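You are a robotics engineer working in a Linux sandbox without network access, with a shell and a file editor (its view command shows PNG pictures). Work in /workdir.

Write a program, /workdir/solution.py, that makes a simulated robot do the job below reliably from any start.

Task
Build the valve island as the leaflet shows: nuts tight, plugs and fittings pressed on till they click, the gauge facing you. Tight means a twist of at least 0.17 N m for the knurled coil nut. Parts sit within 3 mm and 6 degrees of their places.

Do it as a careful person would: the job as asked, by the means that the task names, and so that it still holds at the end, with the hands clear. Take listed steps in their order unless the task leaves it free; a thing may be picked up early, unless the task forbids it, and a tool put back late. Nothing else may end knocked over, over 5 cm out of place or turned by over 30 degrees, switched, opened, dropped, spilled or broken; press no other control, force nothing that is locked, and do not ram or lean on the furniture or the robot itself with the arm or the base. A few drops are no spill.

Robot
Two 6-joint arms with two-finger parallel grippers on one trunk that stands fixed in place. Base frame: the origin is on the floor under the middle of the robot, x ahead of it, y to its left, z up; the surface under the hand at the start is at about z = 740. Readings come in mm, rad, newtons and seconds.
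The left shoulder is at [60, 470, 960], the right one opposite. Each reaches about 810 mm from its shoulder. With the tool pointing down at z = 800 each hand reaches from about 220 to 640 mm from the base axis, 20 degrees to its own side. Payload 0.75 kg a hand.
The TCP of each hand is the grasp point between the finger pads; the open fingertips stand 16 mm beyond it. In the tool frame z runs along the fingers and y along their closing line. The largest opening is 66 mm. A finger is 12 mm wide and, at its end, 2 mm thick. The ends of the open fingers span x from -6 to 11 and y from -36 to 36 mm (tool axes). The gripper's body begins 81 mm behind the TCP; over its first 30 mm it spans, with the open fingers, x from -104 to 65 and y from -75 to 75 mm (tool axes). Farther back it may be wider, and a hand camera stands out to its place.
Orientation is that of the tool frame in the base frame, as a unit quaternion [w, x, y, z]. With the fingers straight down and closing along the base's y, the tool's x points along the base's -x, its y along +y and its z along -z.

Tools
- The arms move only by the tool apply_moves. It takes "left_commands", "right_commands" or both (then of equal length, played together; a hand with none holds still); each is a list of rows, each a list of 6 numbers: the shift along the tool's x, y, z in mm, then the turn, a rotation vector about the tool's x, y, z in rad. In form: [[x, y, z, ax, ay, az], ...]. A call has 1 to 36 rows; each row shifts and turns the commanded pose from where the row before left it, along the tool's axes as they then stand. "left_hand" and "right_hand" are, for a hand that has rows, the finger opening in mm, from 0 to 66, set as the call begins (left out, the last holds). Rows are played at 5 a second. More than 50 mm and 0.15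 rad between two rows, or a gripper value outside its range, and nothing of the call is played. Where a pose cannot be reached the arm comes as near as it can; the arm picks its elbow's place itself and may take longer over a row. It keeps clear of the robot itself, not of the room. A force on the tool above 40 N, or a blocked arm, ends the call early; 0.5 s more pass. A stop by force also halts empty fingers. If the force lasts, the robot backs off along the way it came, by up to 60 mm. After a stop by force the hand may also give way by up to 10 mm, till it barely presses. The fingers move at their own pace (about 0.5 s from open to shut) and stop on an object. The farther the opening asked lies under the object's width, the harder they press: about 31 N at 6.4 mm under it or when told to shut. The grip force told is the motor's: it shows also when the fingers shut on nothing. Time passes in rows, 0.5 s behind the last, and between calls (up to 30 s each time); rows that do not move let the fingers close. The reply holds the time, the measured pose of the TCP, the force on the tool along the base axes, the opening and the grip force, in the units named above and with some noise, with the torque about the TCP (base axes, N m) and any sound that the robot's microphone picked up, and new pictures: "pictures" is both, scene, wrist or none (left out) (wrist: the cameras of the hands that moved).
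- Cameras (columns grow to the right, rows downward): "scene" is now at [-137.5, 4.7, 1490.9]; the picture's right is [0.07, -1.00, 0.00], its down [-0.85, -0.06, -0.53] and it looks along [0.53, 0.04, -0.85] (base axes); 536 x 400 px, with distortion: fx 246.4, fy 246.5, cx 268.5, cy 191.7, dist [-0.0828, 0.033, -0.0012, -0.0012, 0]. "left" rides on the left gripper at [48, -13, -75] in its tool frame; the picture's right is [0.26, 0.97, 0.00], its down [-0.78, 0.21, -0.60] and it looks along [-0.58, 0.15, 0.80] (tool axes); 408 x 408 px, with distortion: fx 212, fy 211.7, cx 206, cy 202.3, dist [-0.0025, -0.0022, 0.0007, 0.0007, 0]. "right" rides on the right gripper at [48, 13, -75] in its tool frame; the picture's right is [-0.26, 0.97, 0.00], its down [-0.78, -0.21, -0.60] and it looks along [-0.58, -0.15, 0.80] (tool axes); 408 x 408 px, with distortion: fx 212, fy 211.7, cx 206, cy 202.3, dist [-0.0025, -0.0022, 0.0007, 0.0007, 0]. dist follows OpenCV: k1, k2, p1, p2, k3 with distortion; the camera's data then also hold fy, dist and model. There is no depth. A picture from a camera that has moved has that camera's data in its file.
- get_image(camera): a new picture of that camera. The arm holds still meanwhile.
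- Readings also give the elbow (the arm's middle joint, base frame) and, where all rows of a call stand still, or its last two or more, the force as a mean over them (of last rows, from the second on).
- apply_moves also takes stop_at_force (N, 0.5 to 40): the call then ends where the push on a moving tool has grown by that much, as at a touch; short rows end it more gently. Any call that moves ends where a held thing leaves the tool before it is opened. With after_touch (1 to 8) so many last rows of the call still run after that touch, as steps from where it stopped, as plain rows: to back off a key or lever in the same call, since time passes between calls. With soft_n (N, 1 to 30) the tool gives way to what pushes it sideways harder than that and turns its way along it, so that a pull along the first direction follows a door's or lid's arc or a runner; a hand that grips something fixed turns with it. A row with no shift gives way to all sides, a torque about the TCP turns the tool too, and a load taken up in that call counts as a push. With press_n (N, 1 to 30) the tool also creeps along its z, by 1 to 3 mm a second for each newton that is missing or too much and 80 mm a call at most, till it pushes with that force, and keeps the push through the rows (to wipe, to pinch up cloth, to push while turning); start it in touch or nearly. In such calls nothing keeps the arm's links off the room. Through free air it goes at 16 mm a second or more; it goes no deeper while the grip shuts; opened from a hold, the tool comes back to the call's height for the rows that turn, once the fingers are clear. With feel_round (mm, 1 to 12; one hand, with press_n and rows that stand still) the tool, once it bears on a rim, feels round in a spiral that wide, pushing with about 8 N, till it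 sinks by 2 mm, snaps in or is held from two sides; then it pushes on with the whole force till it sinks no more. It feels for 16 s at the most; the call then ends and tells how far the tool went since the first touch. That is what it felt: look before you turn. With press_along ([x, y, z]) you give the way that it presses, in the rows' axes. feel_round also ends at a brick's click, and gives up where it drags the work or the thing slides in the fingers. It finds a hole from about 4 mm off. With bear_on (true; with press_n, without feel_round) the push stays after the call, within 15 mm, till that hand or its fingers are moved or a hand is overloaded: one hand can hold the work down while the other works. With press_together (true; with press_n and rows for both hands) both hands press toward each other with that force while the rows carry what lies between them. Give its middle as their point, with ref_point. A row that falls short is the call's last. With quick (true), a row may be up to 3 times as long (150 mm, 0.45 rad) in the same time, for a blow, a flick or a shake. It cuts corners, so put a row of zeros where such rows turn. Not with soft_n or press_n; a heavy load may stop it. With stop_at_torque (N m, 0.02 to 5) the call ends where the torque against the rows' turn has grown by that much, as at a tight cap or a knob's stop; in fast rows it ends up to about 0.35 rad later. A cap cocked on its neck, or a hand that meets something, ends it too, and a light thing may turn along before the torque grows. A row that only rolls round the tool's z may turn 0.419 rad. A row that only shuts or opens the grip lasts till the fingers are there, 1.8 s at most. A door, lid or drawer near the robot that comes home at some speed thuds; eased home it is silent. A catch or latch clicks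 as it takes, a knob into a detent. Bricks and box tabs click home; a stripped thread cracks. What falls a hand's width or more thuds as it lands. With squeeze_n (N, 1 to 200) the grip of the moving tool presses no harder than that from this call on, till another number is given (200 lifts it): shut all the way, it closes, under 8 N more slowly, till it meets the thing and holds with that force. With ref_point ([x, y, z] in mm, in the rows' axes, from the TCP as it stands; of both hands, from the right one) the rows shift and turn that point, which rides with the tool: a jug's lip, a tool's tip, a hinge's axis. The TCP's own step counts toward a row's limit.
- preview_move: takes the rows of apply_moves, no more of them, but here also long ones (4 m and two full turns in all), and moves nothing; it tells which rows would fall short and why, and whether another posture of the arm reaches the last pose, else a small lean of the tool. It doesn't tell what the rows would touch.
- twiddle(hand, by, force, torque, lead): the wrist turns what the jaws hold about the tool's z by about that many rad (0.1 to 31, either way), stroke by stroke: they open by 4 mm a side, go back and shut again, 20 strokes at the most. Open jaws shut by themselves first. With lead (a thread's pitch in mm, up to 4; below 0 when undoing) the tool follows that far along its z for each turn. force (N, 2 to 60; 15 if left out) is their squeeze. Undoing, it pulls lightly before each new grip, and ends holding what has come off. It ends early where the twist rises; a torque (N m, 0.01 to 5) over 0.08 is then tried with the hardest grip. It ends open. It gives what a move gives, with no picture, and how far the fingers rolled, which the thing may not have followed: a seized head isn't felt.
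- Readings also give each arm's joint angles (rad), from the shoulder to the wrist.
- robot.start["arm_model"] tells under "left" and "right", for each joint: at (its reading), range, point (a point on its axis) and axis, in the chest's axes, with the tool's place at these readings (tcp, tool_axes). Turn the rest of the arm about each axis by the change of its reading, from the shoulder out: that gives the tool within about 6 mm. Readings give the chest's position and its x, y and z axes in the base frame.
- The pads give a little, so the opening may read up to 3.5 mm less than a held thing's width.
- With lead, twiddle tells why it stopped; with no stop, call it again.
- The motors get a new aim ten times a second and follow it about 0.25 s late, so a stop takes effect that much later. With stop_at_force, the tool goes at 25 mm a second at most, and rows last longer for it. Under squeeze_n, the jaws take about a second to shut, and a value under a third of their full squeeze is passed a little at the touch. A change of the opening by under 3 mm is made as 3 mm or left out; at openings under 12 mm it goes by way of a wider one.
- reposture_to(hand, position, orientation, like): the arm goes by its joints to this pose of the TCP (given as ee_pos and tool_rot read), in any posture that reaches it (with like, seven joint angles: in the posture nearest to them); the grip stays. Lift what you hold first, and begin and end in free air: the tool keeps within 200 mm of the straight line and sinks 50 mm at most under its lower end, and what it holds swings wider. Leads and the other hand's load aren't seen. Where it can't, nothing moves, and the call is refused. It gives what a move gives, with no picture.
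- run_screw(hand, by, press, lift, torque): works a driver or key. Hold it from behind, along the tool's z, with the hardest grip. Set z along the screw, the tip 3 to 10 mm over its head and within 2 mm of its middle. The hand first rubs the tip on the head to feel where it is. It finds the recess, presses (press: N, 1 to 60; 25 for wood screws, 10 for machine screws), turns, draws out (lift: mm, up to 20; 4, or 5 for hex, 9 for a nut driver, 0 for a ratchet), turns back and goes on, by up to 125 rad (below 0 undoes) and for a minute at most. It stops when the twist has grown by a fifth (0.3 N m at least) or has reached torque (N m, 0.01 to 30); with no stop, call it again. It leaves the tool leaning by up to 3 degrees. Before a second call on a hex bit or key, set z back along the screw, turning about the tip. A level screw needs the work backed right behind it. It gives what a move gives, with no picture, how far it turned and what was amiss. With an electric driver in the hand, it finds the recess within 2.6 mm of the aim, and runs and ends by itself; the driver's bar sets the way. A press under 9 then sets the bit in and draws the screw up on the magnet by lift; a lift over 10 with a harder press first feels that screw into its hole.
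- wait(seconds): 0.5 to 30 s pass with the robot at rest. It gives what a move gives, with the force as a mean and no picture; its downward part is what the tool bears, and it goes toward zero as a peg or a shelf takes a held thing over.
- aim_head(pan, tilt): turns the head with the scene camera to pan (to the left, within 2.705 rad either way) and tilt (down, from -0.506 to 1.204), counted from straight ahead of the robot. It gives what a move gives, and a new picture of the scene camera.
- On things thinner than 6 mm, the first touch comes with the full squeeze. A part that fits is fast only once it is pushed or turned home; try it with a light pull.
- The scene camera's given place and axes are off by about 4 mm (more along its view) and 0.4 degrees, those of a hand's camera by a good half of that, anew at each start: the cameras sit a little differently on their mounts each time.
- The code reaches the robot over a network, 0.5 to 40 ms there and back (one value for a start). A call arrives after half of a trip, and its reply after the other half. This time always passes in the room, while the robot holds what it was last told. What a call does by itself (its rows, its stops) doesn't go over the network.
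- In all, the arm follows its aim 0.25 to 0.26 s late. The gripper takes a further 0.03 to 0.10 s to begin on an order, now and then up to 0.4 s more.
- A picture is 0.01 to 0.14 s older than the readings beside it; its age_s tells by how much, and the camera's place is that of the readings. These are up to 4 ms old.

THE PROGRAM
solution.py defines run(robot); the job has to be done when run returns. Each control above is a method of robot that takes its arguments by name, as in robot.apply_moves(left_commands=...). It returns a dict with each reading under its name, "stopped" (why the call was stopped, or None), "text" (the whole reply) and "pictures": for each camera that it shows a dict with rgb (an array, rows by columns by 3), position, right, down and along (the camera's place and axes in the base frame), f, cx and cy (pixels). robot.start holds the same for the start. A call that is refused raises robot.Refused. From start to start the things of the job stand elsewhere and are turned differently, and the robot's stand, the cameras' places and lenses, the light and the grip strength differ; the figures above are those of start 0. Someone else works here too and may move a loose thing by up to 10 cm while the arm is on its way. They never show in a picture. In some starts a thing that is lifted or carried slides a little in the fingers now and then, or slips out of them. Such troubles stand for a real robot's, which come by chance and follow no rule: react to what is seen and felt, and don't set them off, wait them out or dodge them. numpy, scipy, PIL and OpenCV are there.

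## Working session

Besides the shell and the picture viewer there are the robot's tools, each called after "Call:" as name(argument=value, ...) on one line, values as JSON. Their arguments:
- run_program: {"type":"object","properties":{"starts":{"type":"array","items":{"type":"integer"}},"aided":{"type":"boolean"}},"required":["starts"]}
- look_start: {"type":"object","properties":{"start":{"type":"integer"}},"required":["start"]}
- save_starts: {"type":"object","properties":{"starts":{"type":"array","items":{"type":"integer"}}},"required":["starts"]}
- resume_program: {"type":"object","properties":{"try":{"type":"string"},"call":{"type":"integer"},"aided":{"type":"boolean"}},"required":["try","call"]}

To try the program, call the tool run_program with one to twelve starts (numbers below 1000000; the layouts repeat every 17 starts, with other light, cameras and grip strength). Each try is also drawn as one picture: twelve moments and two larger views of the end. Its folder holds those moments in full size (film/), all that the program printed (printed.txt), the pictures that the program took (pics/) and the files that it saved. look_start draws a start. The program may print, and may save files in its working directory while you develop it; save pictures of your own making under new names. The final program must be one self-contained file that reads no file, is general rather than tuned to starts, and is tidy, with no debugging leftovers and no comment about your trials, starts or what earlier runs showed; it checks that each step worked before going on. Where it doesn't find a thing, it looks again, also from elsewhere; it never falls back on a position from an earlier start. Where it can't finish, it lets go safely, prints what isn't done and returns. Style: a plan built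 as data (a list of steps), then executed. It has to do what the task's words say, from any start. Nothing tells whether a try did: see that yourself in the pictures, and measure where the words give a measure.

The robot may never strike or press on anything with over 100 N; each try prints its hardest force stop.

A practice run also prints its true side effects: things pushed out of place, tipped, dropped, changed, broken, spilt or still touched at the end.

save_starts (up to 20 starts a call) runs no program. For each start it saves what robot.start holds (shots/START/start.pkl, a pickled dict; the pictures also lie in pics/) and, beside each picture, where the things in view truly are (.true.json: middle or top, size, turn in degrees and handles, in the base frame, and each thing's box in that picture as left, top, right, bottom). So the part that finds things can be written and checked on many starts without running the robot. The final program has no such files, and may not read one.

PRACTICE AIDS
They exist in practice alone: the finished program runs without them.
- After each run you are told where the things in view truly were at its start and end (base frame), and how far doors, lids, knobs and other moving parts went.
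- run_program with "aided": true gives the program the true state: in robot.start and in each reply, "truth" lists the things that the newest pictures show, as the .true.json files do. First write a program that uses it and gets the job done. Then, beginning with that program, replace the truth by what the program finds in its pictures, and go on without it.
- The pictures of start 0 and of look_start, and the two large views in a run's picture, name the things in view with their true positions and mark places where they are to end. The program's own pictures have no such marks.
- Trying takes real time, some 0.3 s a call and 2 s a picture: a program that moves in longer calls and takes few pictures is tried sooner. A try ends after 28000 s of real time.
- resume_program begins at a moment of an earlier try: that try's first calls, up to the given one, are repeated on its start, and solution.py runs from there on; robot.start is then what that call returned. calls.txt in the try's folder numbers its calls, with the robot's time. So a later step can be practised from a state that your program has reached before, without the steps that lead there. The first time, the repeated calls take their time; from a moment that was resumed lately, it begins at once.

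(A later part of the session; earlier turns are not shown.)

```bash
cd /workdir && cat src/g_skills.py
```

```text
# ---------------------------------------------------------------- the work

# Looks at the start, for the left arm (mirrored for the right): a point in the manifold's frame,
# the distance, the tilt from the vertical, and the roll of the hand.
SURVEY = [((0, 30, 0), 270, 42, 0), ((0, 30, 0), 200, 55, 0), ((0, 50, 0), 230, 28, 180),
          ((30, 250, -15), 280, 22, 180), ((-150, 190, -15), 280, 18, 180)]
# Push (N) and rocking (degrees), one after the other for as long as a part sticks.
EASING = [(0, 1), (1, 2), (2, 2.5), (3, 3), (4, 3), (5, 3), (6, 3), (8, 3)]
GENTLE = [(0, 1), (2, 1.5), (3, 1.5), (4, 2), (6, 2), (8, 2)]
PRESSING = [(8, 1), (11, 1), (14, 1), (17, 0.7), (20, 0.7), (23, 0.5), (26, 0.5)]
PITCH, NUT_WIDTH, NUT_GRIP = 1.25, 25.0, 9.0
ATTEMPTS = 8


class Worker:
    """Carries out steps with one arm at a time, while the other is parked."""

    def __init__(self, robot):
        self.link = Link(robot)
        self.arms = [Arm(self.link, name) for name in ("left", "right")]
        self.arm = self.bench = self.route = None
        self.load = self.held = self.width = None  # the thing in the fingers, its pose there, its width

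    # -- getting about

    def travel(self, arm, goal, opening=None):
        """Go over the things on the table to a pose or to joint angles."""
        if self.arm not in (None, arm):
            self.park()
        self.arm = arm
        arm.anchor()
        arm.forget_local_error()
        points = hand_points(round(arm.opening if opening is None else opening))[0]
        if self.load:
            points = np.vstack([points, apply(self.held, corners_of(self.load.kind))])
        heights = self.bench.heights(but=self.load) if self.bench else np.zeros(Bench.CELLS, np.uint8)
        arm.follow(Terrain(heights).way(arm, goal if goal.ndim == 1 else arm.solve(goal), points), opening=opening)

    def park(self):
        if self.arm:
            self.travel(self.arm, np.r_[Arm.PARKED[:5], np.clip(self.arm.joints[5], -2, 2)])
            self.arm = None

    def rise(self, height):
        """Go straight up, as far as the arm reaches."""
        poses = np.array([shift(z=z) @ self.arm.pose for z in np.linspace(0, height, math.ceil(height / 9) + 1)[1:]])
        reachable = self.arm.inverse(frame(-self.arm.errors[9:12]) @ poses)[:, 2] > 0.4
        self.arm.follow([self.arm.solve(pose) for pose in poses[reachable]] or [self.arm.aim])

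    # -- looking

    def register(self, view, others=(), wide=False):
        """Correct the arm's calibration by where the island shows. Returns whether it was seen."""
        arm, island, pose = self.arm, self.bench.island, self.bench.pose
        others = [*view.hiding, *others, *(thing.body for thing in self.bench.things if thing is not self.load)]
        pivot = frame(apply(view.pose, (0, 0, 130)))
        if wide:
            starts = sweep(view, island, [about(pivot, turn(Z, a), pose) for a in (-6, -3, 0, 3, 6)], grid(30, 30, 2.5), others)
            seen = max((fit(view, island, start, (10, 10, 10, 4, 4, 4), others, (8, 6, 4, 3, 2, 2), pivot, pose)
                        for start in starts), key=lambda seen: seen.count, default=Fit(pose))
        else:
            seen = fit(view, island, pose, (3, 3, 3, 1.5, 1.5, 1.5), others, (7, 5, 4, 3, 2, 2), pivot)
        note("  register", wide, round(seen.share, 2), seen.count, twist(inv(pivot) @ seen.pose @ inv(pose) @ pivot) * DEG)
        if seen.share < 0.55 or seen.count < 60:
            return False
        q, in_camera = arm.joints, inv(view.pose) @ seen.pose
        arm.forget_local_error()
        arm.learn(lambda e: twist(inv(pivot) @ arm.true_pose(q, e) @ arm.mount(e) @ in_camera @ inv(pose) @ pivot),
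                  seen.information / 4)
        view.pose, view.hiding = arm.pose @ arm.mount(), [arm.fingers()]
        return True

    def align(self, view, others=()):
        if not (self.register(view, others) or self.register(view, others, wide=True)):
            raise Trouble("the island does not show")

    def look(self, arms, point, *viewpoint, **options):
        """A picture of a point, taken with the camera of the best placed arm."""
        self.travel(*Terrain(self.bench.heights()).vantage(arms, point, *viewpoint, **options), opening=66)
        return self.arm.view()

    def overview(self):
        """A picture of the head's camera with the arms out of the way."""
        self.park()
        view = View(self.link.picture("scene"))
        self.bench.take_in(view)
        return view

    def survey(self, wanted):
        """Find the manifold, calibrate the arms on it, and find the loose parts."""
        for arm in self.arms:
            if not arm.calibrate_mount(arm.view(self.link.robot.start["pictures"][arm.name])):
                arm.calibrate_mount(arm.view())
        for arm in self.arms:
            self.travel(arm, Arm.PARKED)
        self.arm = None
        for pan, tilt in ((0, 1.0), (-0.2, 0.9), (0.2, 0.9), (0, 0.7)):
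            overview = View(self.link.call("aim_head", pan=pan, tilt=tilt)["pictures"]["scene"])
            pose = Bench.find_manifold(overview)
            if pose is not None:
                break
        else:
            raise Trouble("the manifold is not to be seen")
        self.bench, views = Bench(pose, wanted), [overview]
        self.bench.take_in(overview)
        for arm in self.arms:
            known = False
            for (x, y, z), distance, tilt, roll in SURVEY:
                view = self.look([arm], apply(pose, (x, -arm.side * y, z)), distance, tilt, 15 * arm.side, [roll])
                known |= self.register(view, wide=not known) or (y < 100 and self.register(view, wide=True))
                self.bench.take_in(view)
                views.append(view)
        self.bench.search(sorted(views, key=lambda view: (view is overview, view.pose[2, 2])))
        note("survey: missing", self.bench.missing)

    def look_for(self, kind):
        """Search for a missing part: in an overview, and from several sides wherever that hints at it."""
        bench = self.bench
        for tilt, azimuth in ((20, 0), (35, 50), (35, -50)):
            overview = self.overview()
            known = overview.covered(bench.bodies())
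            hints = bench.blotches(overview, kind, known)[:4]
            if kind in FITTINGS:
                hints = ([block.middle for block in bench.of_kind("block")] or bench.blotches(overview, "block", known)[:2]) + hints
            for hint in hints + bench.last_seen.get(kind, []):
                with contextlib.suppress(Trouble):
                    view = self.look(self.arms, hint, 210, tilt, azimuth)
                    self.register(view)
                    bench.take_in(view)
                    bench.search([view], tumbled=True)
                if bench.of_kind(kind):
                    return
        raise Trouble(f"no {kind} is to be seen")

    def review(self, thing):
        """Look closely at a loose thing, and notice what else has gone from its place."""
        bench, view = self.bench, self.arm.view()
        bench.take_in(view)
        upright_round = KINDS[thing.kind].round and abs(thing.pose[2, 2]) > 0.7
        found, merit = bench.match(view, thing.kind, thing.spun(*((0,) if upright_round else (-10, 0, 10))),
                                   grid(12, 12, 1.5), but=thing)
        gone = [] if merit > 0.55 else [thing, *(bench.of_kind("block") if thing.kind in FITTINGS else ())]
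        for other in bench.things:
            alike, shown = likeness(view, *other.body, bench.bodies(but=other) + view.hiding)
            if other is not thing and shown > 0.6 and alike < 0.12:
                gone.append(other)
        for other in gone:
            bench.lose(other)
        if gone:
            bench.search([view], tumbled=slant(thing.pose) > 30)
        if thing not in bench.things:
            raise Trouble(f"the {thing.kind} is not where it was")
        thing.pose = found.pose

    def check_hold(self, view):
        """Measure how the load sits in the fingers, where it may have slid or swung."""
        arm, shape = self.arm, self.load.shape
        others, pivot, pose = view.hiding + self.bench.bodies(but=self.load), arm.pose @ frame(PAD), arm.pose @ self.held

        def fitted(start):
            return fit(view, shape, start, (2, 1, 2, 3, 5, 3), others, (8, 6, 4, 3, 2, 2), pivot)

        seen = fitted(pose)
        if seen.share < 0.72:
            swings = [about(pivot, turn(Y, angle), pose) for angle in range(-45, 46, 5)]
            starts = sweep(view, shape, swings, grid(15, 0, 1.5, 15) @ pivot[:3, :3].T, others)
            rival = max(map(fitted, starts), key=lambda other: other.share, default=seen)
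            seen = rival if rival.share > seen.share + 0.1 and rival.count > 0.7 * seen.count else seen
        note("  hold", round(seen.share, 2), seen.count, twist(inv(pivot) @ seen.pose @ inv(pose) @ pivot) * DEG)
        if seen.share < 0.4:
            raise Trouble(f"the {self.load.kind} does not sit right in the fingers")
        self.held = inv(arm.pose) @ seen.pose

    def sight(self):
        """Measure the load and the island in one picture."""
        view = self.arm.view()
        self.check_hold(view)
        self.align(view, [(self.load.shape, self.arm.pose @ self.held)])

    def inspect(self, step, expected, search=0.0):
        """How a part sits on the island, as an offset from its seat, or None if it does not show
        there. It is looked for at an expected height, and up to so far above and below."""
        view, shape, seat = self.arm.view(), SHAPES[step.kind], self.seat(step)
        pose = seat @ shift(z=expected)
        kept = self.bench.fitted.pop(step.name, None)
        try:
            self.align(view, [(shape, pose)])
            others = view.hiding + self.bench.bodies()
            starts = [pose] + (sweep(view, shape, [pose], grid(0, 0, 1, search), others) if search else [])
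            seen = max((fit(view, shape, start, (1, 1, 3, 1.5, 1.5, 4), others, (5, 4, 3, 2, 2)) for start in starts),
                       key=lambda seen: seen.count)
        finally:
            if kept:
                self.bench.fitted[step.name] = kept
        note("  inspect", step.name, round(seen.share, 2), seen.count, twist(inv(seat) @ seen.pose) * DEG)
        return inv(seat) @ seen.pose if seen.share > 0.5 else None

    # -- taking and leaving

    def take(self, kind, seat, thing=None):
        """Pick up the given thing, or whichever of a kind is best placed. Returns its route."""
        bench = self.bench
        if not bench.of_kind(kind):
            self.look_for(kind)
        things = [thing] if thing in bench.things else bench.of_kind(kind)
        route, carry = choose_carry([Route(bench, self.arms, other, seat) for other in things])
        thing = route.thing
        for _ in range(3):
            arm, thing.pose = carry.arm, carry.start
            note("take", kind, arm.name, round(carry.cost, 1), thing.pose[:3, 3], apply(carry.grasp, PAD), carry.home)
            tool = thing.pose @ carry.grasp
            self.travel(arm, shift(z=HOVER) @ tool, carry.width + PLAYS[0])
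            self.review(thing)
            distance, angle = gap(tool, thing.pose @ carry.grasp)
            if distance < 15 and angle < 15 and np.isfinite(route.cost(arm, carry.grasp[None], np.array([carry.width]), thing.pose[None])):
                break
            route, carry = choose_carry([Route(bench, self.arms, thing, seat)])
        else:
            raise Trouble(f"no steady grasp is found for the {kind}")
        self.grasp(thing, carry, route.terrain)
        return route

    def grasp(self, thing, carry, terrain):
        arm, tool = self.arm, thing.pose @ carry.grasp
        opening = terrain.opening(tool, carry.width)
        above = shift(z=max(apply(thing.pose, corners_of(thing.kind))[:, 2].max() - apply(tool, PAD)[2], 8) + 9) @ tool
        arm.go(above, 6, opening=opening)
        arm.go(frame(0.7 * (apply(above, PAD) - apply(arm.pose, PAD))) @ tool, 5)
        miss = apply(arm.pose, PAD) - apply(tool, PAD)
        note("  miss", miss, opening)
        if miss[2] > 4:
            self.bench.lose(thing)
            raise Trouble(f"the fingers do not get round the {thing.kind}")
        arm.grip(0)
        note("  shut", arm.opening, arm.read("gripper_force"))
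        if not 0.68 * carry.width < arm.opening < carry.width + 3:
            self.bench.lose(thing)
            arm.grip(max(opening, arm.opening + 4))
            raise Trouble(f"the fingers have missed the {thing.kind}")
        self.load, self.width = thing, arm.opening
        self.held = squeezed(inv(arm.pose) @ thing.pose, apply(carry.grasp, PAD))
        self.rise(24)

    def let_go(self):
        """Stop pushing, open the fingers as far as there is room, and withdraw them."""
        arm, thing = self.arm, self.load
        thing.pose = arm.pose @ self.held
        opening = Terrain(self.bench.heights(but=thing)).opening(arm.pose, round(self.width) + 1)
        arm.follow([arm.joints] * 2)
        self.load = None
        arm.grip(opening)
        self.rise(HOVER + 4)

    def put_down(self, route):
        """Set the load on the table, where it is best placed for what follows."""
        arm, thing = self.arm, self.load
        carry = route.carry_on(arm, self.held, round(self.width), home=False)
        if not np.isfinite(carry.cost):
            raise Trouble(f"there is no place to set the {thing.kind} down")
        note("put down", thing.kind, carry.goal[:3, 3], round(carry.cost, 1))
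        self.travel(arm, shift(z=22) @ carry.goal @ inv(self.held))
        with contextlib.suppress(Trouble):
            self.check_hold(arm.view())
        arm.go(shift(z=5) @ carry.goal @ inv(self.held), 6)
        arm.go(carry.goal @ inv(self.held), 2, push=2.5)
        landed = frame((*((arm.pose @ self.held)[:2, 3]), carry.goal[2, 3]), carry.goal[:3, :3])
        note("  landed", twist(inv(carry.goal) @ arm.pose @ self.held) * DEG)
        self.let_go()
        thing.pose = landed

    # -- putting parts on

    def seat(self, step):
        return self.bench.pose @ (self.bench.fitted[step.base][0] if step.base else np.eye(4)) @ step.place

    def over(self, seat):
        """Where the load's foot is, from its seat."""
        return (inv(seat) @ self.arm.pose @ self.held)[:3, 3]

    def rock(self, seat, trim, heights, angle, push=0.0, phase=0.0):
        """Move the load through some heights over its seat while it circles about its foot."""
        path, count = [], len(heights)
        for number, height in enumerate(heights, 1):
            lean, round_ = math.radians(angle) * min(1, number / 2, (count - number) / 2), 0.8 * number + phase
            wobble = rot(lean * np.array([math.cos(round_), math.sin(round_), 0.4 * math.sin(1.7 * round_)]))
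            path.append(self.arm.solve(seat @ frame((*trim, height), wobble) @ inv(self.held)))
        self.arm.follow(path, push)

    def clicked(self):
        return any("snap" in sound or "click" in sound for sound in self.link.sounds)

    def lower(self, seat, trim, floor, efforts):
        """Bring the load down to a height over its seat, or till it clicks. Returns whether it got there."""
        mouth, stuck, rounds = KINDS[self.load.kind].mouth, 0, 0
        aim = self.over(seat)[2]
        while (height := self.over(seat)[2]) > floor and not self.clicked():
            if stuck == len(efforts):
                return False
            if height > mouth - 1.5:
                trim -= 0.4 * self.over(seat)[:2]
            push, angle = efforts[stuck]
            start, aim, rounds = aim, max(aim - 5, height - (2 if stuck else 6), -2), rounds + 1
            self.rock(seat, trim, np.linspace(start, aim, 2 if height > mouth + 6 else 11)[1:], angle, push, 2 * rounds)
            stuck = stuck + 1 if height - self.over(seat)[2] < 1 else 0
            note("   low", self.over(seat), trim, stuck, push, self.arm.read("ft_force"), self.arm.opening, self.link.sounds)
        return True

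    def withdraw(self, seat):
        """Lift the load off its post or out of its port."""
        height, clear = self.over(seat)[2], KINDS[self.load.kind].mouth + 10
        if height < clear:
            self.rock(seat, self.over(seat)[:2], np.linspace(height, clear, int((clear - height) / 2) + 4)[1:], 1.2)

    def insert(self, route):
        """Bring the load home. Returns False if, as it sits in the fingers, that cannot be done."""
        arm, kind = self.arm, KINDS[self.load.kind]
        for height in (kind.mouth + 28, kind.mouth + 10, None):
            carry = route.carry_on(arm, self.held, round(self.width), home=True)
            if not np.isfinite(carry.cost):
                return False
            if height == kind.mouth + 28:
                seat = carry.goal
                self.travel(arm, shift(z=height) @ seat @ inv(self.held))
            elif height:
                arm.go(shift(z=height) @ seat @ inv(self.held), 6)
            if height:
                self.sight()
        self.link.sounds.clear()
        for _ in range(3):
            if getattr(self, kind.joint)(seat, np.zeros(2)):
                return True
            self.withdraw(seat)
            self.sight()
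        raise Trouble(f"the {self.load.kind} does not go on")

    def slide(self, seat, trim):
        for _ in range(3):
            if not self.lower(seat, trim, 0.8, EASING) and self.over(seat)[2] > 3:
                return False
            self.sight()
            if self.over(seat)[2] < 1.8:
                return True
        return False

    def thread(self, seat, trim):
        """Set a nut on its post and give it its first turn."""
        mouth = KINDS["nut"].mouth
        if not self.lower(seat, trim, mouth - 2.4, GENTLE[:4]) and self.over(seat)[2] > mouth - 1.5:
            return False
        place = shift(*self.over(seat) - (0, 0, 1))
        self.arm.follow([self.arm.solve(seat @ place @ turn(Z, -a) @ inv(self.held)) for a in range(0, 41, 5)], push=3)
        return True

    def snap(self, seat, trim):
        self.lower(seat, trim, 3.0, GENTLE)
        if not self.clicked() and self.over(seat)[2] < 5:
            self.lower(seat, trim, -4, PRESSING)
        return self.clicked()

    def confirm(self, step, search=0.0):
        """Check a part on the island by eye. If it is home, it belongs to the island from now on."""
        kind = KINDS[step.kind]
        threaded = kind.joint == "thread"
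        offset = self.inspect(step, (kind.mouth - 3) * threaded + search * (not threaded), max(search, 4))
        if offset is None:
            return False
        spin = 0 if kind.round else heading(offset)
        home = (norm(offset[:2, 3]) < 2.5 and slant(offset) < 5 and abs(spin) < 5
                and offset[2, 3] < (kind.mouth - 1.2 if threaded else 1.5) and (kind.joint != "snap" or self.clicked()))
        if home:
            place = shift(z=offset[2, 3] * threaded) @ turn(Z, spin * (step.kind == "coil"))
            self.bench.build_in(step.name, step.kind, inv(self.bench.pose) @ self.seat(step) @ place)
        else:
            self.bench.adopt(Thing(step.kind, self.seat(step) @ offset))
        return home

    # -- the steps

    def fit(self, step):
        """Fetch a part, by way of the table if need be, and put it on."""
        thing = None
        for _ in range(6):
            route = self.route = self.take(step.kind, self.seat(step), thing)
            thing = self.load
            if self.insert(route):
                break
            self.put_down(route)
        else:
            raise Trouble(f"no grasp brings the {step.name} home")
        self.let_go()
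        self.bench.lose(thing)
        if not self.confirm(step):
            raise Trouble(f"the {step.name} is not home")
        self.bench.missing.remove(step.kind)

    def tighten(self, step):
        """Turn a nut down stroke by stroke, till it has stopped sinking and the fingers meet its twist."""
        bench, seat = self.bench, self.seat(step)
        kept = bench.fitted.pop(step.name)
        terrain, bench.fitted[step.name] = Terrain(bench.heights()), kept
        height = (inv(seat) @ bench.pose @ kept[0])[2, 3]
        arm, grasp, azimuths = terrain.stroke(self.arms, frame(apply(seat, (0, 0, NUT_GRIP))), NUT_WIDTH)
        azimuths = np.linspace(azimuths[0], azimuths[-1], len(azimuths) // 2 + 1)
        sink, opening = PITCH * np.ptp(azimuths) / 360, NUT_WIDTH + PLAYS[0]
        note("tighten", arm.name, azimuths[[0, -1]], slant(grasp))

        def at(azimuth, lift=0.0):
            return frame(apply(seat, (0, 0, NUT_GRIP + max(height, 0) + lift))) @ turn(Z, azimuth) @ grasp

        def measure():
            offset = self.inspect(step, height, 3)
            if offset is None or norm(offset[:2, 3]) > 3:
                raise Trouble(f"the {step.name} does not show on its post")
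            bench.build_in(step.name, step.kind, inv(bench.pose) @ seat @ shift(z=max(offset[2, 3], 0)))
            return offset[2, 3]

        self.travel(arm, at(azimuths[0], 25), opening)
        height = measure()
        arm.go(at(azimuths[0]), 5)
        free, firm, idle = [], 0, 0
        while firm < 2:
            before, count = height, int(np.clip(height / sink - 1, 1, 5))
            for _ in range(count):
                arm.follow([arm.aim] * 3 + [arm.solve(at(a)) for a in azimuths[1:]], opening=0)
                torque = (arm.read("moment") + np.cross(arm.pose[:3, 3] - seat[:3, 3], arm.read("ft_force")) / 1000)[2]
                note("   stroke", round(height, 2), round(torque, 3), arm.opening, self.link.sounds)
                if not NUT_WIDTH - 6 < arm.opening < NUT_WIDTH + 1:
                    arm.grip(opening)
                    raise Trouble(f"the fingers have missed the {step.name}")
                if height < 1 and free and torque > np.median(free) + 0.1:
                    firm += 1
                elif height > 0.5 or not free:
                    free.append(torque)
                height -= sink
                arm.follow([arm.aim] * 2 + [arm.solve(at(a)) for a in azimuths[-2::-1]], opening=opening)
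            arm.anchor()
            height = measure()
            idle = idle + count if before - height < 0.4 * count * sink or height < 0.3 else 0
            if idle > 9 and firm < 2:
                raise Trouble(f"the {step.name} does not get tight")
        if height > 1:
            raise Trouble(f"the {step.name} binds before it is down")
        bench.build_in(step.name, step.kind, inv(bench.pose) @ seat)
        self.rise(25)

    def recover(self, step):
        """After a mishap: get the hand free and empty. Returns whether the step turns out to be done."""
        arm, thing = self.arm, self.load
        if arm is None:
            return False
        seat = self.seat(step)
        at_seat = thing and norm(self.over(seat)[:2]) < 12 and self.over(seat)[2] < KINDS[thing.kind].mouth + 35
        if thing and arm.opening > self.width - 3:
            if at_seat:
                self.withdraw(seat)
            self.rise(15)
            self.put_down(self.route)
            return False
        if thing:
            thing.pose, self.load = arm.pose @ self.held, None
            self.bench.lose(thing)
            arm.grip(self.width + PLAYS[1])
        self.rise(HOVER)
        if at_seat and self.confirm(step, KINDS[thing.kind].mouth / 2):
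            self.bench.missing.remove(step.kind)
            return True
        return False

    def carry_out(self, step):
        for attempt in range(1, ATTEMPTS + 1):
            note("STEP", step.action, step.name, attempt)
            try:
                return getattr(self, step.action)(step)
            except Trouble as trouble:
                note("TROUBLE", trouble)
                last = trouble
            for _ in range(3):
                try:
                    if self.recover(step):
                        return None
                    break
                except Trouble as trouble:
                    note("TROUBLE in recovery", trouble)
                    last = trouble
        raise Trouble(f"{step.action} {step.name}: {last}")

    def retire(self):
        """Leave whatever is still held on what lies under it, and take the hands clear."""
        with contextlib.suppress(Trouble):
            if self.load:
                depth = apply(self.arm.pose @ self.held, corners_of(self.load.kind))[:, 2].min() - TABLE
                with contextlib.suppress(Trouble):
                    self.arm.go(shift(z=-depth) @ self.arm.pose, 4, stop_at_force=10)
                self.let_go()
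            self.park()
```

```bash
cd /workdir && cat src/h_run.py src/a_geom.py src/b_parts.py
```

```text
# ---------------------------------------------------------------- the plan

# A step acts on a named part of some kind, whose place is given on another part or on the manifold.
Step = namedtuple("Step", "action name kind base place")


def leaflet():
    """The steps of the leaflet, in its order."""
    plan = [Step("fit", f"{colour} valve", f"{colour} valve", None, shift(POST_X, y)) for colour, y in STATIONS.items()]
    plan += [Step("fit", f"{colour} coil", "coil", f"{colour} valve", shift(z=VALVE_TOP)) for colour in STATIONS]
    plan += [Step(action, f"{colour} nut", "nut", f"{colour} valve", shift(z=COIL_TOP))
             for colour in STATIONS for action in ("fit", "tighten")]
    plan += [Step("fit", f"{colour} plug", "plug", f"{colour} coil", shift(TAB_X - POST_X + 0.5, 0, LEDGE_TOP - VALVE_TOP - 0.4))
             for colour in STATIONS]
    plan += [Step("fit", f"{port} {kind}", kind, None, shift(*PORTS[port], PORT_TOP - 11))
             for port, kind in (("rear left", "silencer"), ("front left", "silencer"),
                                ("front right", "elbow"), ("rear right", "gauge"))]
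    return plan


def run(robot):
    plan, worker = leaflet(), Worker(robot)
    try:
        worker.survey(["block"] + [step.kind for step in plan if step.action == "fit"])
        while plan:
            worker.carry_out(plan[0])
            plan.pop(0)
    except Trouble as trouble:
        print(f"Stopped: {trouble}.")
        print("Not done: " + ", ".join(f"{step.action} {step.name}" for step in plan) + ".")
    else:
        print("The valve island is built.")
    worker.retire()
import contextlib
import copy
import functools
import itertools
import math
from collections import namedtuple

import cv2
import numpy as np
from scipy.spatial import ConvexHull
from scipy.spatial.transform import Rotation

# ---------------------------------------------------------------- frames

X, Y, Z = np.eye(3)


def dot(a, b):
    return np.einsum("...i,...i", a, b)


def norm(v):
    return np.sqrt(dot(v, v))


def unit(v):
    return v / np.maximum(norm(v), 1e-12)[..., None]


def rot(vector):
    """Rotation matrix of a rotation vector in radians."""
    return Rotation.from_rotvec(vector).as_matrix()


def rotvec(matrix):
    return Rotation.from_matrix(matrix).as_rotvec()


def frame(position=(0, 0, 0), rotation=None):
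    T = np.eye(4)
    T[:3, 3] = position
    if rotation is not None:
        T[:3, :3] = rotation
    return T


def shift(x=0.0, y=0.0, z=0.0):
    return frame((x, y, z))


def hinge(axis, angle):
    """Turn about the x, y or z axis (0, 1, 2) by an angle in radians."""
    T = np.eye(4)
    i, j = (axis + 1) % 3, (axis + 2) % 3
    T[i, i] = T[j, j] = math.cos(angle)
    T[j, i] = math.sin(angle)
    T[i, j] = -T[j, i]
    return T


def turn(axis, degrees):
    return hinge(int(axis.argmax()), math.radians(degrees))


def inv(T):
    return frame(-T[:3, :3].T @ T[:3, 3], T[:3, :3].T)


def apply(T, points):
    return np.asarray(points, float) @ T[:3, :3].T + T[:3, 3]


def twist(T):
    """Shift (mm) and rotation vector (rad) of a frame, as six numbers."""
    return np.r_[T[:3, 3], rotvec(T[:3, :3])]


def untwist(six):
    return frame(six[:3], rot(six[3:]))


def gap(A, B):
    """Distance (mm) and angle (degrees) between two frames."""
    cos = (np.trace(A[:3, :3].T @ B[:3, :3]) - 1) / 2
    return norm(A[:3, 3] - B[:3, 3]), np.degrees(np.arccos(np.clip(cos, -1, 1)))


def blend(A, B, share):
    """The frame part of the way from A to B."""
    return A @ untwist(share * twist(inv(A) @ B))


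def heading(T):
    """Direction of a frame's x axis seen from above, in degrees."""
    return np.degrees(np.arctan2(T[1, 0], T[0, 0]))


def slant(T):
    """Angle of a frame's z axis from the vertical, in degrees."""
    return np.degrees(np.arccos(np.clip(T[2, 2], -1, 1)))


def about(pivot, motion, T):
    """A frame after a motion that is given along the axes of a pivot."""
    return pivot @ motion @ inv(pivot) @ T


def ease(share):
    return (1 - np.cos(np.pi * np.clip(share, 0, 1))) / 2


# ---------------------------------------------------------------- shapes

class Solid:
    """A convex piece: bounding planes, and points along its sharp edges."""

    def __init__(self, corners, colour, points, tangents, barrel=None):
        planes = ConvexHull(corners).equations
        planes = planes[np.unique(planes.round(4) + 0.0, axis=0, return_index=True)[1]]
        self.normals, self.offsets = planes[:, :3], -planes[:, 3]
        self.centre = (corners.min(0) + corners.max(0)) / 2
        self.radius = norm(corners - self.centre).max()
        self.corners, self.colour = corners, np.array(colour, float)
        self.points, self.tangents, self.barrel = points, tangents, barrel

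    def moved(self, T):
        twin, R = copy.copy(self), T[:3, :3]
        twin.centre, twin.corners, twin.points = (apply(T, p) for p in (self.centre, self.corners, self.points))
        twin.normals, twin.tangents = self.normals @ R.T, self.tangents @ R.T
        twin.offsets = self.offsets + twin.normals @ T[:3, 3]
        twin.barrel = self.barrel and (*apply(T, self.barrel[:2]), *self.barrel[2:])
        return twin

    def outline(self, eye):
        """Edge points and their tangents, with a barrel's contour as seen from the eye."""
        if self.barrel is None:
            return self.points, self.tangents
        start, end, r0, r1 = self.barrel
        axis = unit(end - start)
        toward = eye - start - axis * ((eye - start) @ axis)
        distance = norm(toward)
        level = r0 + (r1 - r0) * ((eye - start) @ axis) / norm(end - start)
        cos = np.clip(level / max(distance, 1e-6), -1, 1)
        toward = unit(toward)
        sides = [cos * toward + s * np.sqrt(1 - cos * cos) * np.cross(axis, toward) for s in (1, -1)]
        points, tangents = along_lines([(start + r0 * n, end + r1 * n) for n in sides])
        return np.vstack([self.points, points]), np.vstack([self.tangents, tangents])


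def along_lines(lines, spacing=1.5):
    points, tangents = [np.zeros((0, 3))], [np.zeros((0, 3))]
    for a, b in lines:
        count = int(norm(b - a) / spacing + 0.37)
        points.append(a + np.outer((np.arange(count) + 0.5) / max(count, 1), b - a))
        tangents.append(np.tile(unit(b - a), (count, 1)))
    return np.vstack(points), np.vstack(tangents)


def box(x0, x1, y0, y1, z0, z1, colour, spacing=1.5):
    corners = np.array([(x, y, z) for x in (x0, x1) for y in (y0, y1) for z in (z0, z1)], float)
    thin = [bit for bit, size in ((4, x1 - x0), (2, y1 - y0), (1, z1 - z0)) if abs(size) < 0.5]
    lines = [(corners[i], corners[i | bit]) for bit in (1, 2, 4) for i in range(8)
             if not i & bit and all(i & t for t in thin)]
    return Solid(corners, colour, *along_lines(lines, spacing))


def rod(start, end, radius, colour, end_radius=None, rims=(0, 1)):
    start, end = np.array(start, float), np.array(end, float)
    radii = (radius, radius if end_radius is None else end_radius)
    axis = unit(end - start)
    u = unit(np.cross(axis, X if abs(axis[0]) < 0.9 else Y))

    def ring(count):
        angles = np.arange(count) * 2 * np.pi / count
        return np.outer(np.cos(angles), u) + np.outer(np.sin(angles), np.cross(axis, u))

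    corners = np.vstack([start + radii[0] * ring(20), end + radii[1] * ring(20)])
    spokes = ring(int(np.clip(radius * 4.2 + 0.37, 12, 60)))
    if norm(end - start) < 0.5:
        rims = (1,)
    points = np.vstack([np.zeros((0, 3))] + [(start, end)[i] + radii[i] * spokes for i in rims])
    return Solid(corners, colour, points, np.tile(np.cross(axis, spokes), (len(rims), 1)), (start, end) + radii)


def post(x, y, z0, z1, radius, colour, **more):
    return rod((x, y, z0), (x, y, z1), radius, colour, **more)


def lump(corners, colour, lines=()):
    corners = np.array(corners, float)
    return Solid(corners, colour, *along_lines([(corners[i], corners[j]) for i, j in lines]))


def cast(bodies, eye, rays):
    """First hit of unit rays on (shape, pose) bodies: distance, number of the solid (-1 for
    none) and surface normal."""
    depth, struck = np.full(len(rays), 1e4), np.full(len(rays), -1)
    normal = np.tile(Z, (len(rays), 1))
    solids = [(solid, pose) for shape, pose in bodies for solid in shape]
    if not solids:
        return depth, struck, normal
    rays = np.ascontiguousarray(rays.T, np.float32)
    centres = np.vstack([apply(pose, [solid.centre for solid in shape]) for shape, pose in bodies]) - eye
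    beyond = (centres ** 2).sum(1) - np.array([solid.radius for solid, _ in solids]) ** 2
    close = np.float32(centres) @ rays > np.where(beyond > 0, np.sqrt(np.abs(beyond)), -1e4)[:, None]
    for number in np.flatnonzero(close.any(1)):
        solid, pose = solids[number]
        near, normals = np.flatnonzero(close[number]), solid.normals @ pose[:3, :3].T
        slope = np.float32(normals) @ rays[:, near] + 1e-12
        reach = np.float32(solid.offsets + normals @ (pose[:3, 3] - eye))[:, None] / slope
        entering = np.where(slope < 0, reach, -np.inf)
        enter, leave = entering.max(0), np.where(slope > 0, reach, np.inf).min(0)
        hit = (enter < leave) & (enter > 0) & (enter < depth[near])
        depth[near[hit]], struck[near[hit]] = enter[hit], number
        normal[near[hit]] = normals[entering[:, hit].argmax(0)]
    return depth, struck, normal


# ---------------------------------------------------------------- the things of the job
# Each shape stands as it will on the island: x away from the robot, y to the left, z up.

TABLE = 740.0
BLACK, DARK, HOLE, GREY = (42, 42, 42), (62, 62, 63), (5, 5, 5), (162, 162, 165)
STEEL, ALUMINIUM, BRASS, BRONZE = (150, 150, 150), (185, 184, 183), (182, 155, 84), (160, 103, 48)
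WOOD, WHITE, ORANGE, RING = (220, 155, 92), (220, 218, 215), (250, 160, 70), (70, 135, 215)
MAT = (160, 180, 167)
TINTS = {"blue": (80, 122, 195), "green": (88, 160, 112), "red": (213, 93, 85)}

STATIONS = {"blue": 55.0, "green": 0.0, "red": -55.0}
PORTS = {"rear left": (22, 105), "front left": (-22, 105), "rear right": (26, -105), "front right": (-26, -105)}
BLOCK_HOLES = [(x, y, 7) for x in (-28, 28) for y in (-35, 35)]
DECK, POST_X, TAB_X = 27.6, 14.0, -19.0
PORT_TOP, VALVE_TOP, LEDGE_TOP, COIL_TOP, POST_TOP = 11.6, 26.0, 37.2, 56.0, 67.3


def disc(x, y, z, radius, colour):
    return post(x, y, z - 0.1, z + 0.05, radius, colour)


def manifold_shape():
    """The origin is in the middle of the deck."""
    shape = [box(-44.2, 44, -124.5, 124.5, -DECK, 0, ALUMINIUM, 2.5)]
    shape += [box(-11.6, 11.6, y - 11, y + 11, -DECK, 4.2 - DECK, ALUMINIUM) for y in (-135.6, 135.6)]
    for colour, y in STATIONS.items():
        shape += [box(-24.6, 30.8, y - 12.9, y + 12.9, -0.1, 0.1, DARK),
                  box(-30.8, -24.6, y - 12.9, y + 12.9, -0.1, 0.1, TINTS[colour]),
                  box(-44.3, -44.1, y - 21, y + 21, -23.6, -6.9, TINTS[colour]),
                  post(POST_X, y, 0, POST_TOP, 4.1, STEEL, rims=(1,)),
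                  post(-18, y, 0, 27.9, 2.4, STEEL, rims=(1,))]
    for x, y in PORTS.values():
        shape += [post(x, y, 0, PORT_TOP - 2, 7.7, BRASS, rims=(0,)),
                  post(x, y, PORT_TOP - 2, PORT_TOP, 7.8, RING, rims=(1,)),
                  disc(x, y, PORT_TOP, 4.3, (70, 60, 40))]
    return shape


def valve_shape(colour):
    """The origin is at the foot of the large hole."""
    return [box(-46, 18, -14, 14, 0, 26, TINTS[colour]), disc(0, 0, 26, 4.5, HOLE), disc(-32, 0, 26, 2.75, HOLE),
            box(-46.1, -45.9, -12, 12, 13.6, 24, WHITE), rod((-45.9, 0, 7.5), (-46.2, 0, 7.5), 3, (190, 180, 70))]


SHAPES = {
    "manifold": manifold_shape(),
    "block": [box(-49.8, 49.8, -64.8, 64.8, 0, 18.3, WOOD, 2.5)],
    "coil": [box(-14.8, 15, -14, 14, 0, 30, DARK), box(-45.8, -14.8, -13.9, 13.9, 0, 10.8, DARK),
             disc(0, 0, 30, 4.5, HOLE), box(-36.3, -29.5, -5.7, 5.7, 10.8, 17.5, BRASS)],
    "nut": [post(0, 0, 0, 15.2, 11.2, BRASS), disc(0, 0, 0, 4.2, HOLE)],
    "plug": [box(-10.7, 10.7, -10.6, 10.6, 0, 27.5, GREY), rod((-10.7, 0, 18.1), (-16.8, 0, 18.1), 6.6, BLACK),
             rod((-16.8, 0, 18.1), (-20.6, 0, 18.1), 4.9, BLACK), post(0, 0, 27.5, 28.3, 2.3, ORANGE, rims=(1,))],
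    "silencer": [post(0, 0, 11, 46, 7.75, BRONZE, end_radius=6.8), post(0, 0, 0, 11, 4, BRONZE, rims=(0,))],
    "elbow": [post(0, 0, 11, 35, 7.1, DARK, rims=(0,)), rod((0, 0, 27.9), (0, -18.3, 27.9), 7.2, DARK, rims=(1,)),
              rod((0, -18.3, 27.9), (0, -21.1, 27.9), 6.6, RING, rims=(1,)), post(0, 0, 0, 11, 4, DARK, rims=(0,))],
    "gauge": [rod((9.5, 0, 42), (-9.5, 0, 42), 20, DARK), rod((-9.4, 0, 42), (-9.6, 0, 42), 17.8, WHITE),
              box(-5.8, 5.8, -5.8, 5.8, 11, 24, BRONZE), post(0, 0, 0, 11, 4, BRONZE, rims=(0,))],
}
SHAPES.update({colour + " valve": valve_shape(colour) for colour in TINTS})

# How a part is handled. rests: the directions of its own that can point up when it lies loose.
# grips: (point, closing axis, width, drawback). mouth: how far above its seat it starts to engage.
# joint: how it goes home. round: whether its turn about z makes no difference.
Kind = namedtuple("Kind", "rests grips mouth joint round")
LAST_RESORT = 20


def askew(point, width):
    """Grips at an angle to a part's sides, which turn it square as the fingers close."""
    return [(point, turn(Z, a)[:3, 1], width + abs(a) / 3, LAST_RESORT + abs(a) / 2) for a in (-28, -14, 14, 28)]


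KINDS = {
    "coil": Kind((Z, -X, Y, -Y, -Z), [((-1, 0, 18), Y, 27.6, 0), ((-6, 0, 23), Y, 27.6, 0.6), ((0, 0, 22), X, 30, 3),
                                      ((0, 0, 15), Z, 30, 0), *askew((-1, 0, 21), 27.6)],
                 POST_TOP - VALVE_TOP, "slide", False),
    "nut": Kind((Z, X, -Z), [((0, 0, 8.5), Y, 22.6, 0)], POST_TOP - COIL_TOP, "thread", True),
    "plug": Kind((Z, -X, Y, -Y, -Z), [((0, 0, 17), Y, 21.2, 0), ((0, 0, 14), Z, 28, 0), *askew((0, 0, 19), 21.2)],
                 6.5, "snap", False),
    "silencer": Kind((X, -Z), [((0, 0, 31), Y, 14.4, 0)], 11, "snap", True),
    "elbow": Kind((X, -X), [((0, -7, 28), Y, 27.8, 0), ((0, -3, 28), X, 14.4, 2)], 11, "snap", False),
    "gauge": Kind((-X, X), [((0, 0, 42), Y, 39.5, 0), ((0, 0, 42), X, 19, 0)], 11, "snap", False),
}
KINDS.update({colour + " valve": Kind(
    (Z, -X, X, Y, -Y, -Z), [((-5, 0, 17), Y, 27.8, 0), ((-5, 0, 21), Y, 27.8, 0.6), ((-15, 0, 19), Y, 27.8, 1.5),
                            ((-32, 0, 20), Y, 27.8, 8), ((9, 0, 20), Y, 27.8, 4), ((-14, 0, 13), Z, 26, 0)],
    POST_TOP, "slide", False) for colour in TINTS})
FITTINGS = ("silencer", "elbow", "gauge")


@functools.lru_cache(maxsize=None)
def corners_of(kind):
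    return np.vstack([solid.corners for solid in SHAPES[kind]])


def middle_of(kind):
    return (corners_of(kind).min(0) + corners_of(kind).max(0)) / 2


def resting(kind, up):
    """The pose of a thing that lies over the origin, with the given direction of its own pointing up."""
    tipped = frame(rotation=rot(np.cross(up, Z) * np.pi / 2 if up[2] > -1 else Y * np.pi))
    x, y, _ = apply(tipped, middle_of(kind))
    return shift(-x, -y, -apply(tipped, corners_of(kind))[:, 2].min()) @ tipped


@functools.lru_cache(maxsize=200)
def finger_shape(opening):
    """Both fingers in the tool frame."""
    shape = []
    for side in (1, -1):
        def out(y):
            return side * (opening / 2 + y)

        blade = [(x, out(y), 16.2) for y in (-0.1, 1.7) for x in (8.4, -1.5)]
        blade += [(23, out(6.05), -50), (-24.6, out(6.05), -50), (22.1, out(28.7), -50), (-24.6, out(28.7), -50)]
        shape += [lump(blade, BLACK, [(0, 1), (1, 5), (2, 6)]),
                  rod((16.2, out(7), -49), (16.2, out(25.5), -49), 10.6, BLACK, rims=()),
                  lump(list(itertools.product((-20, 19), (out(7), out(25.7)), (-81, -50))), BLACK)]
    return shape
```

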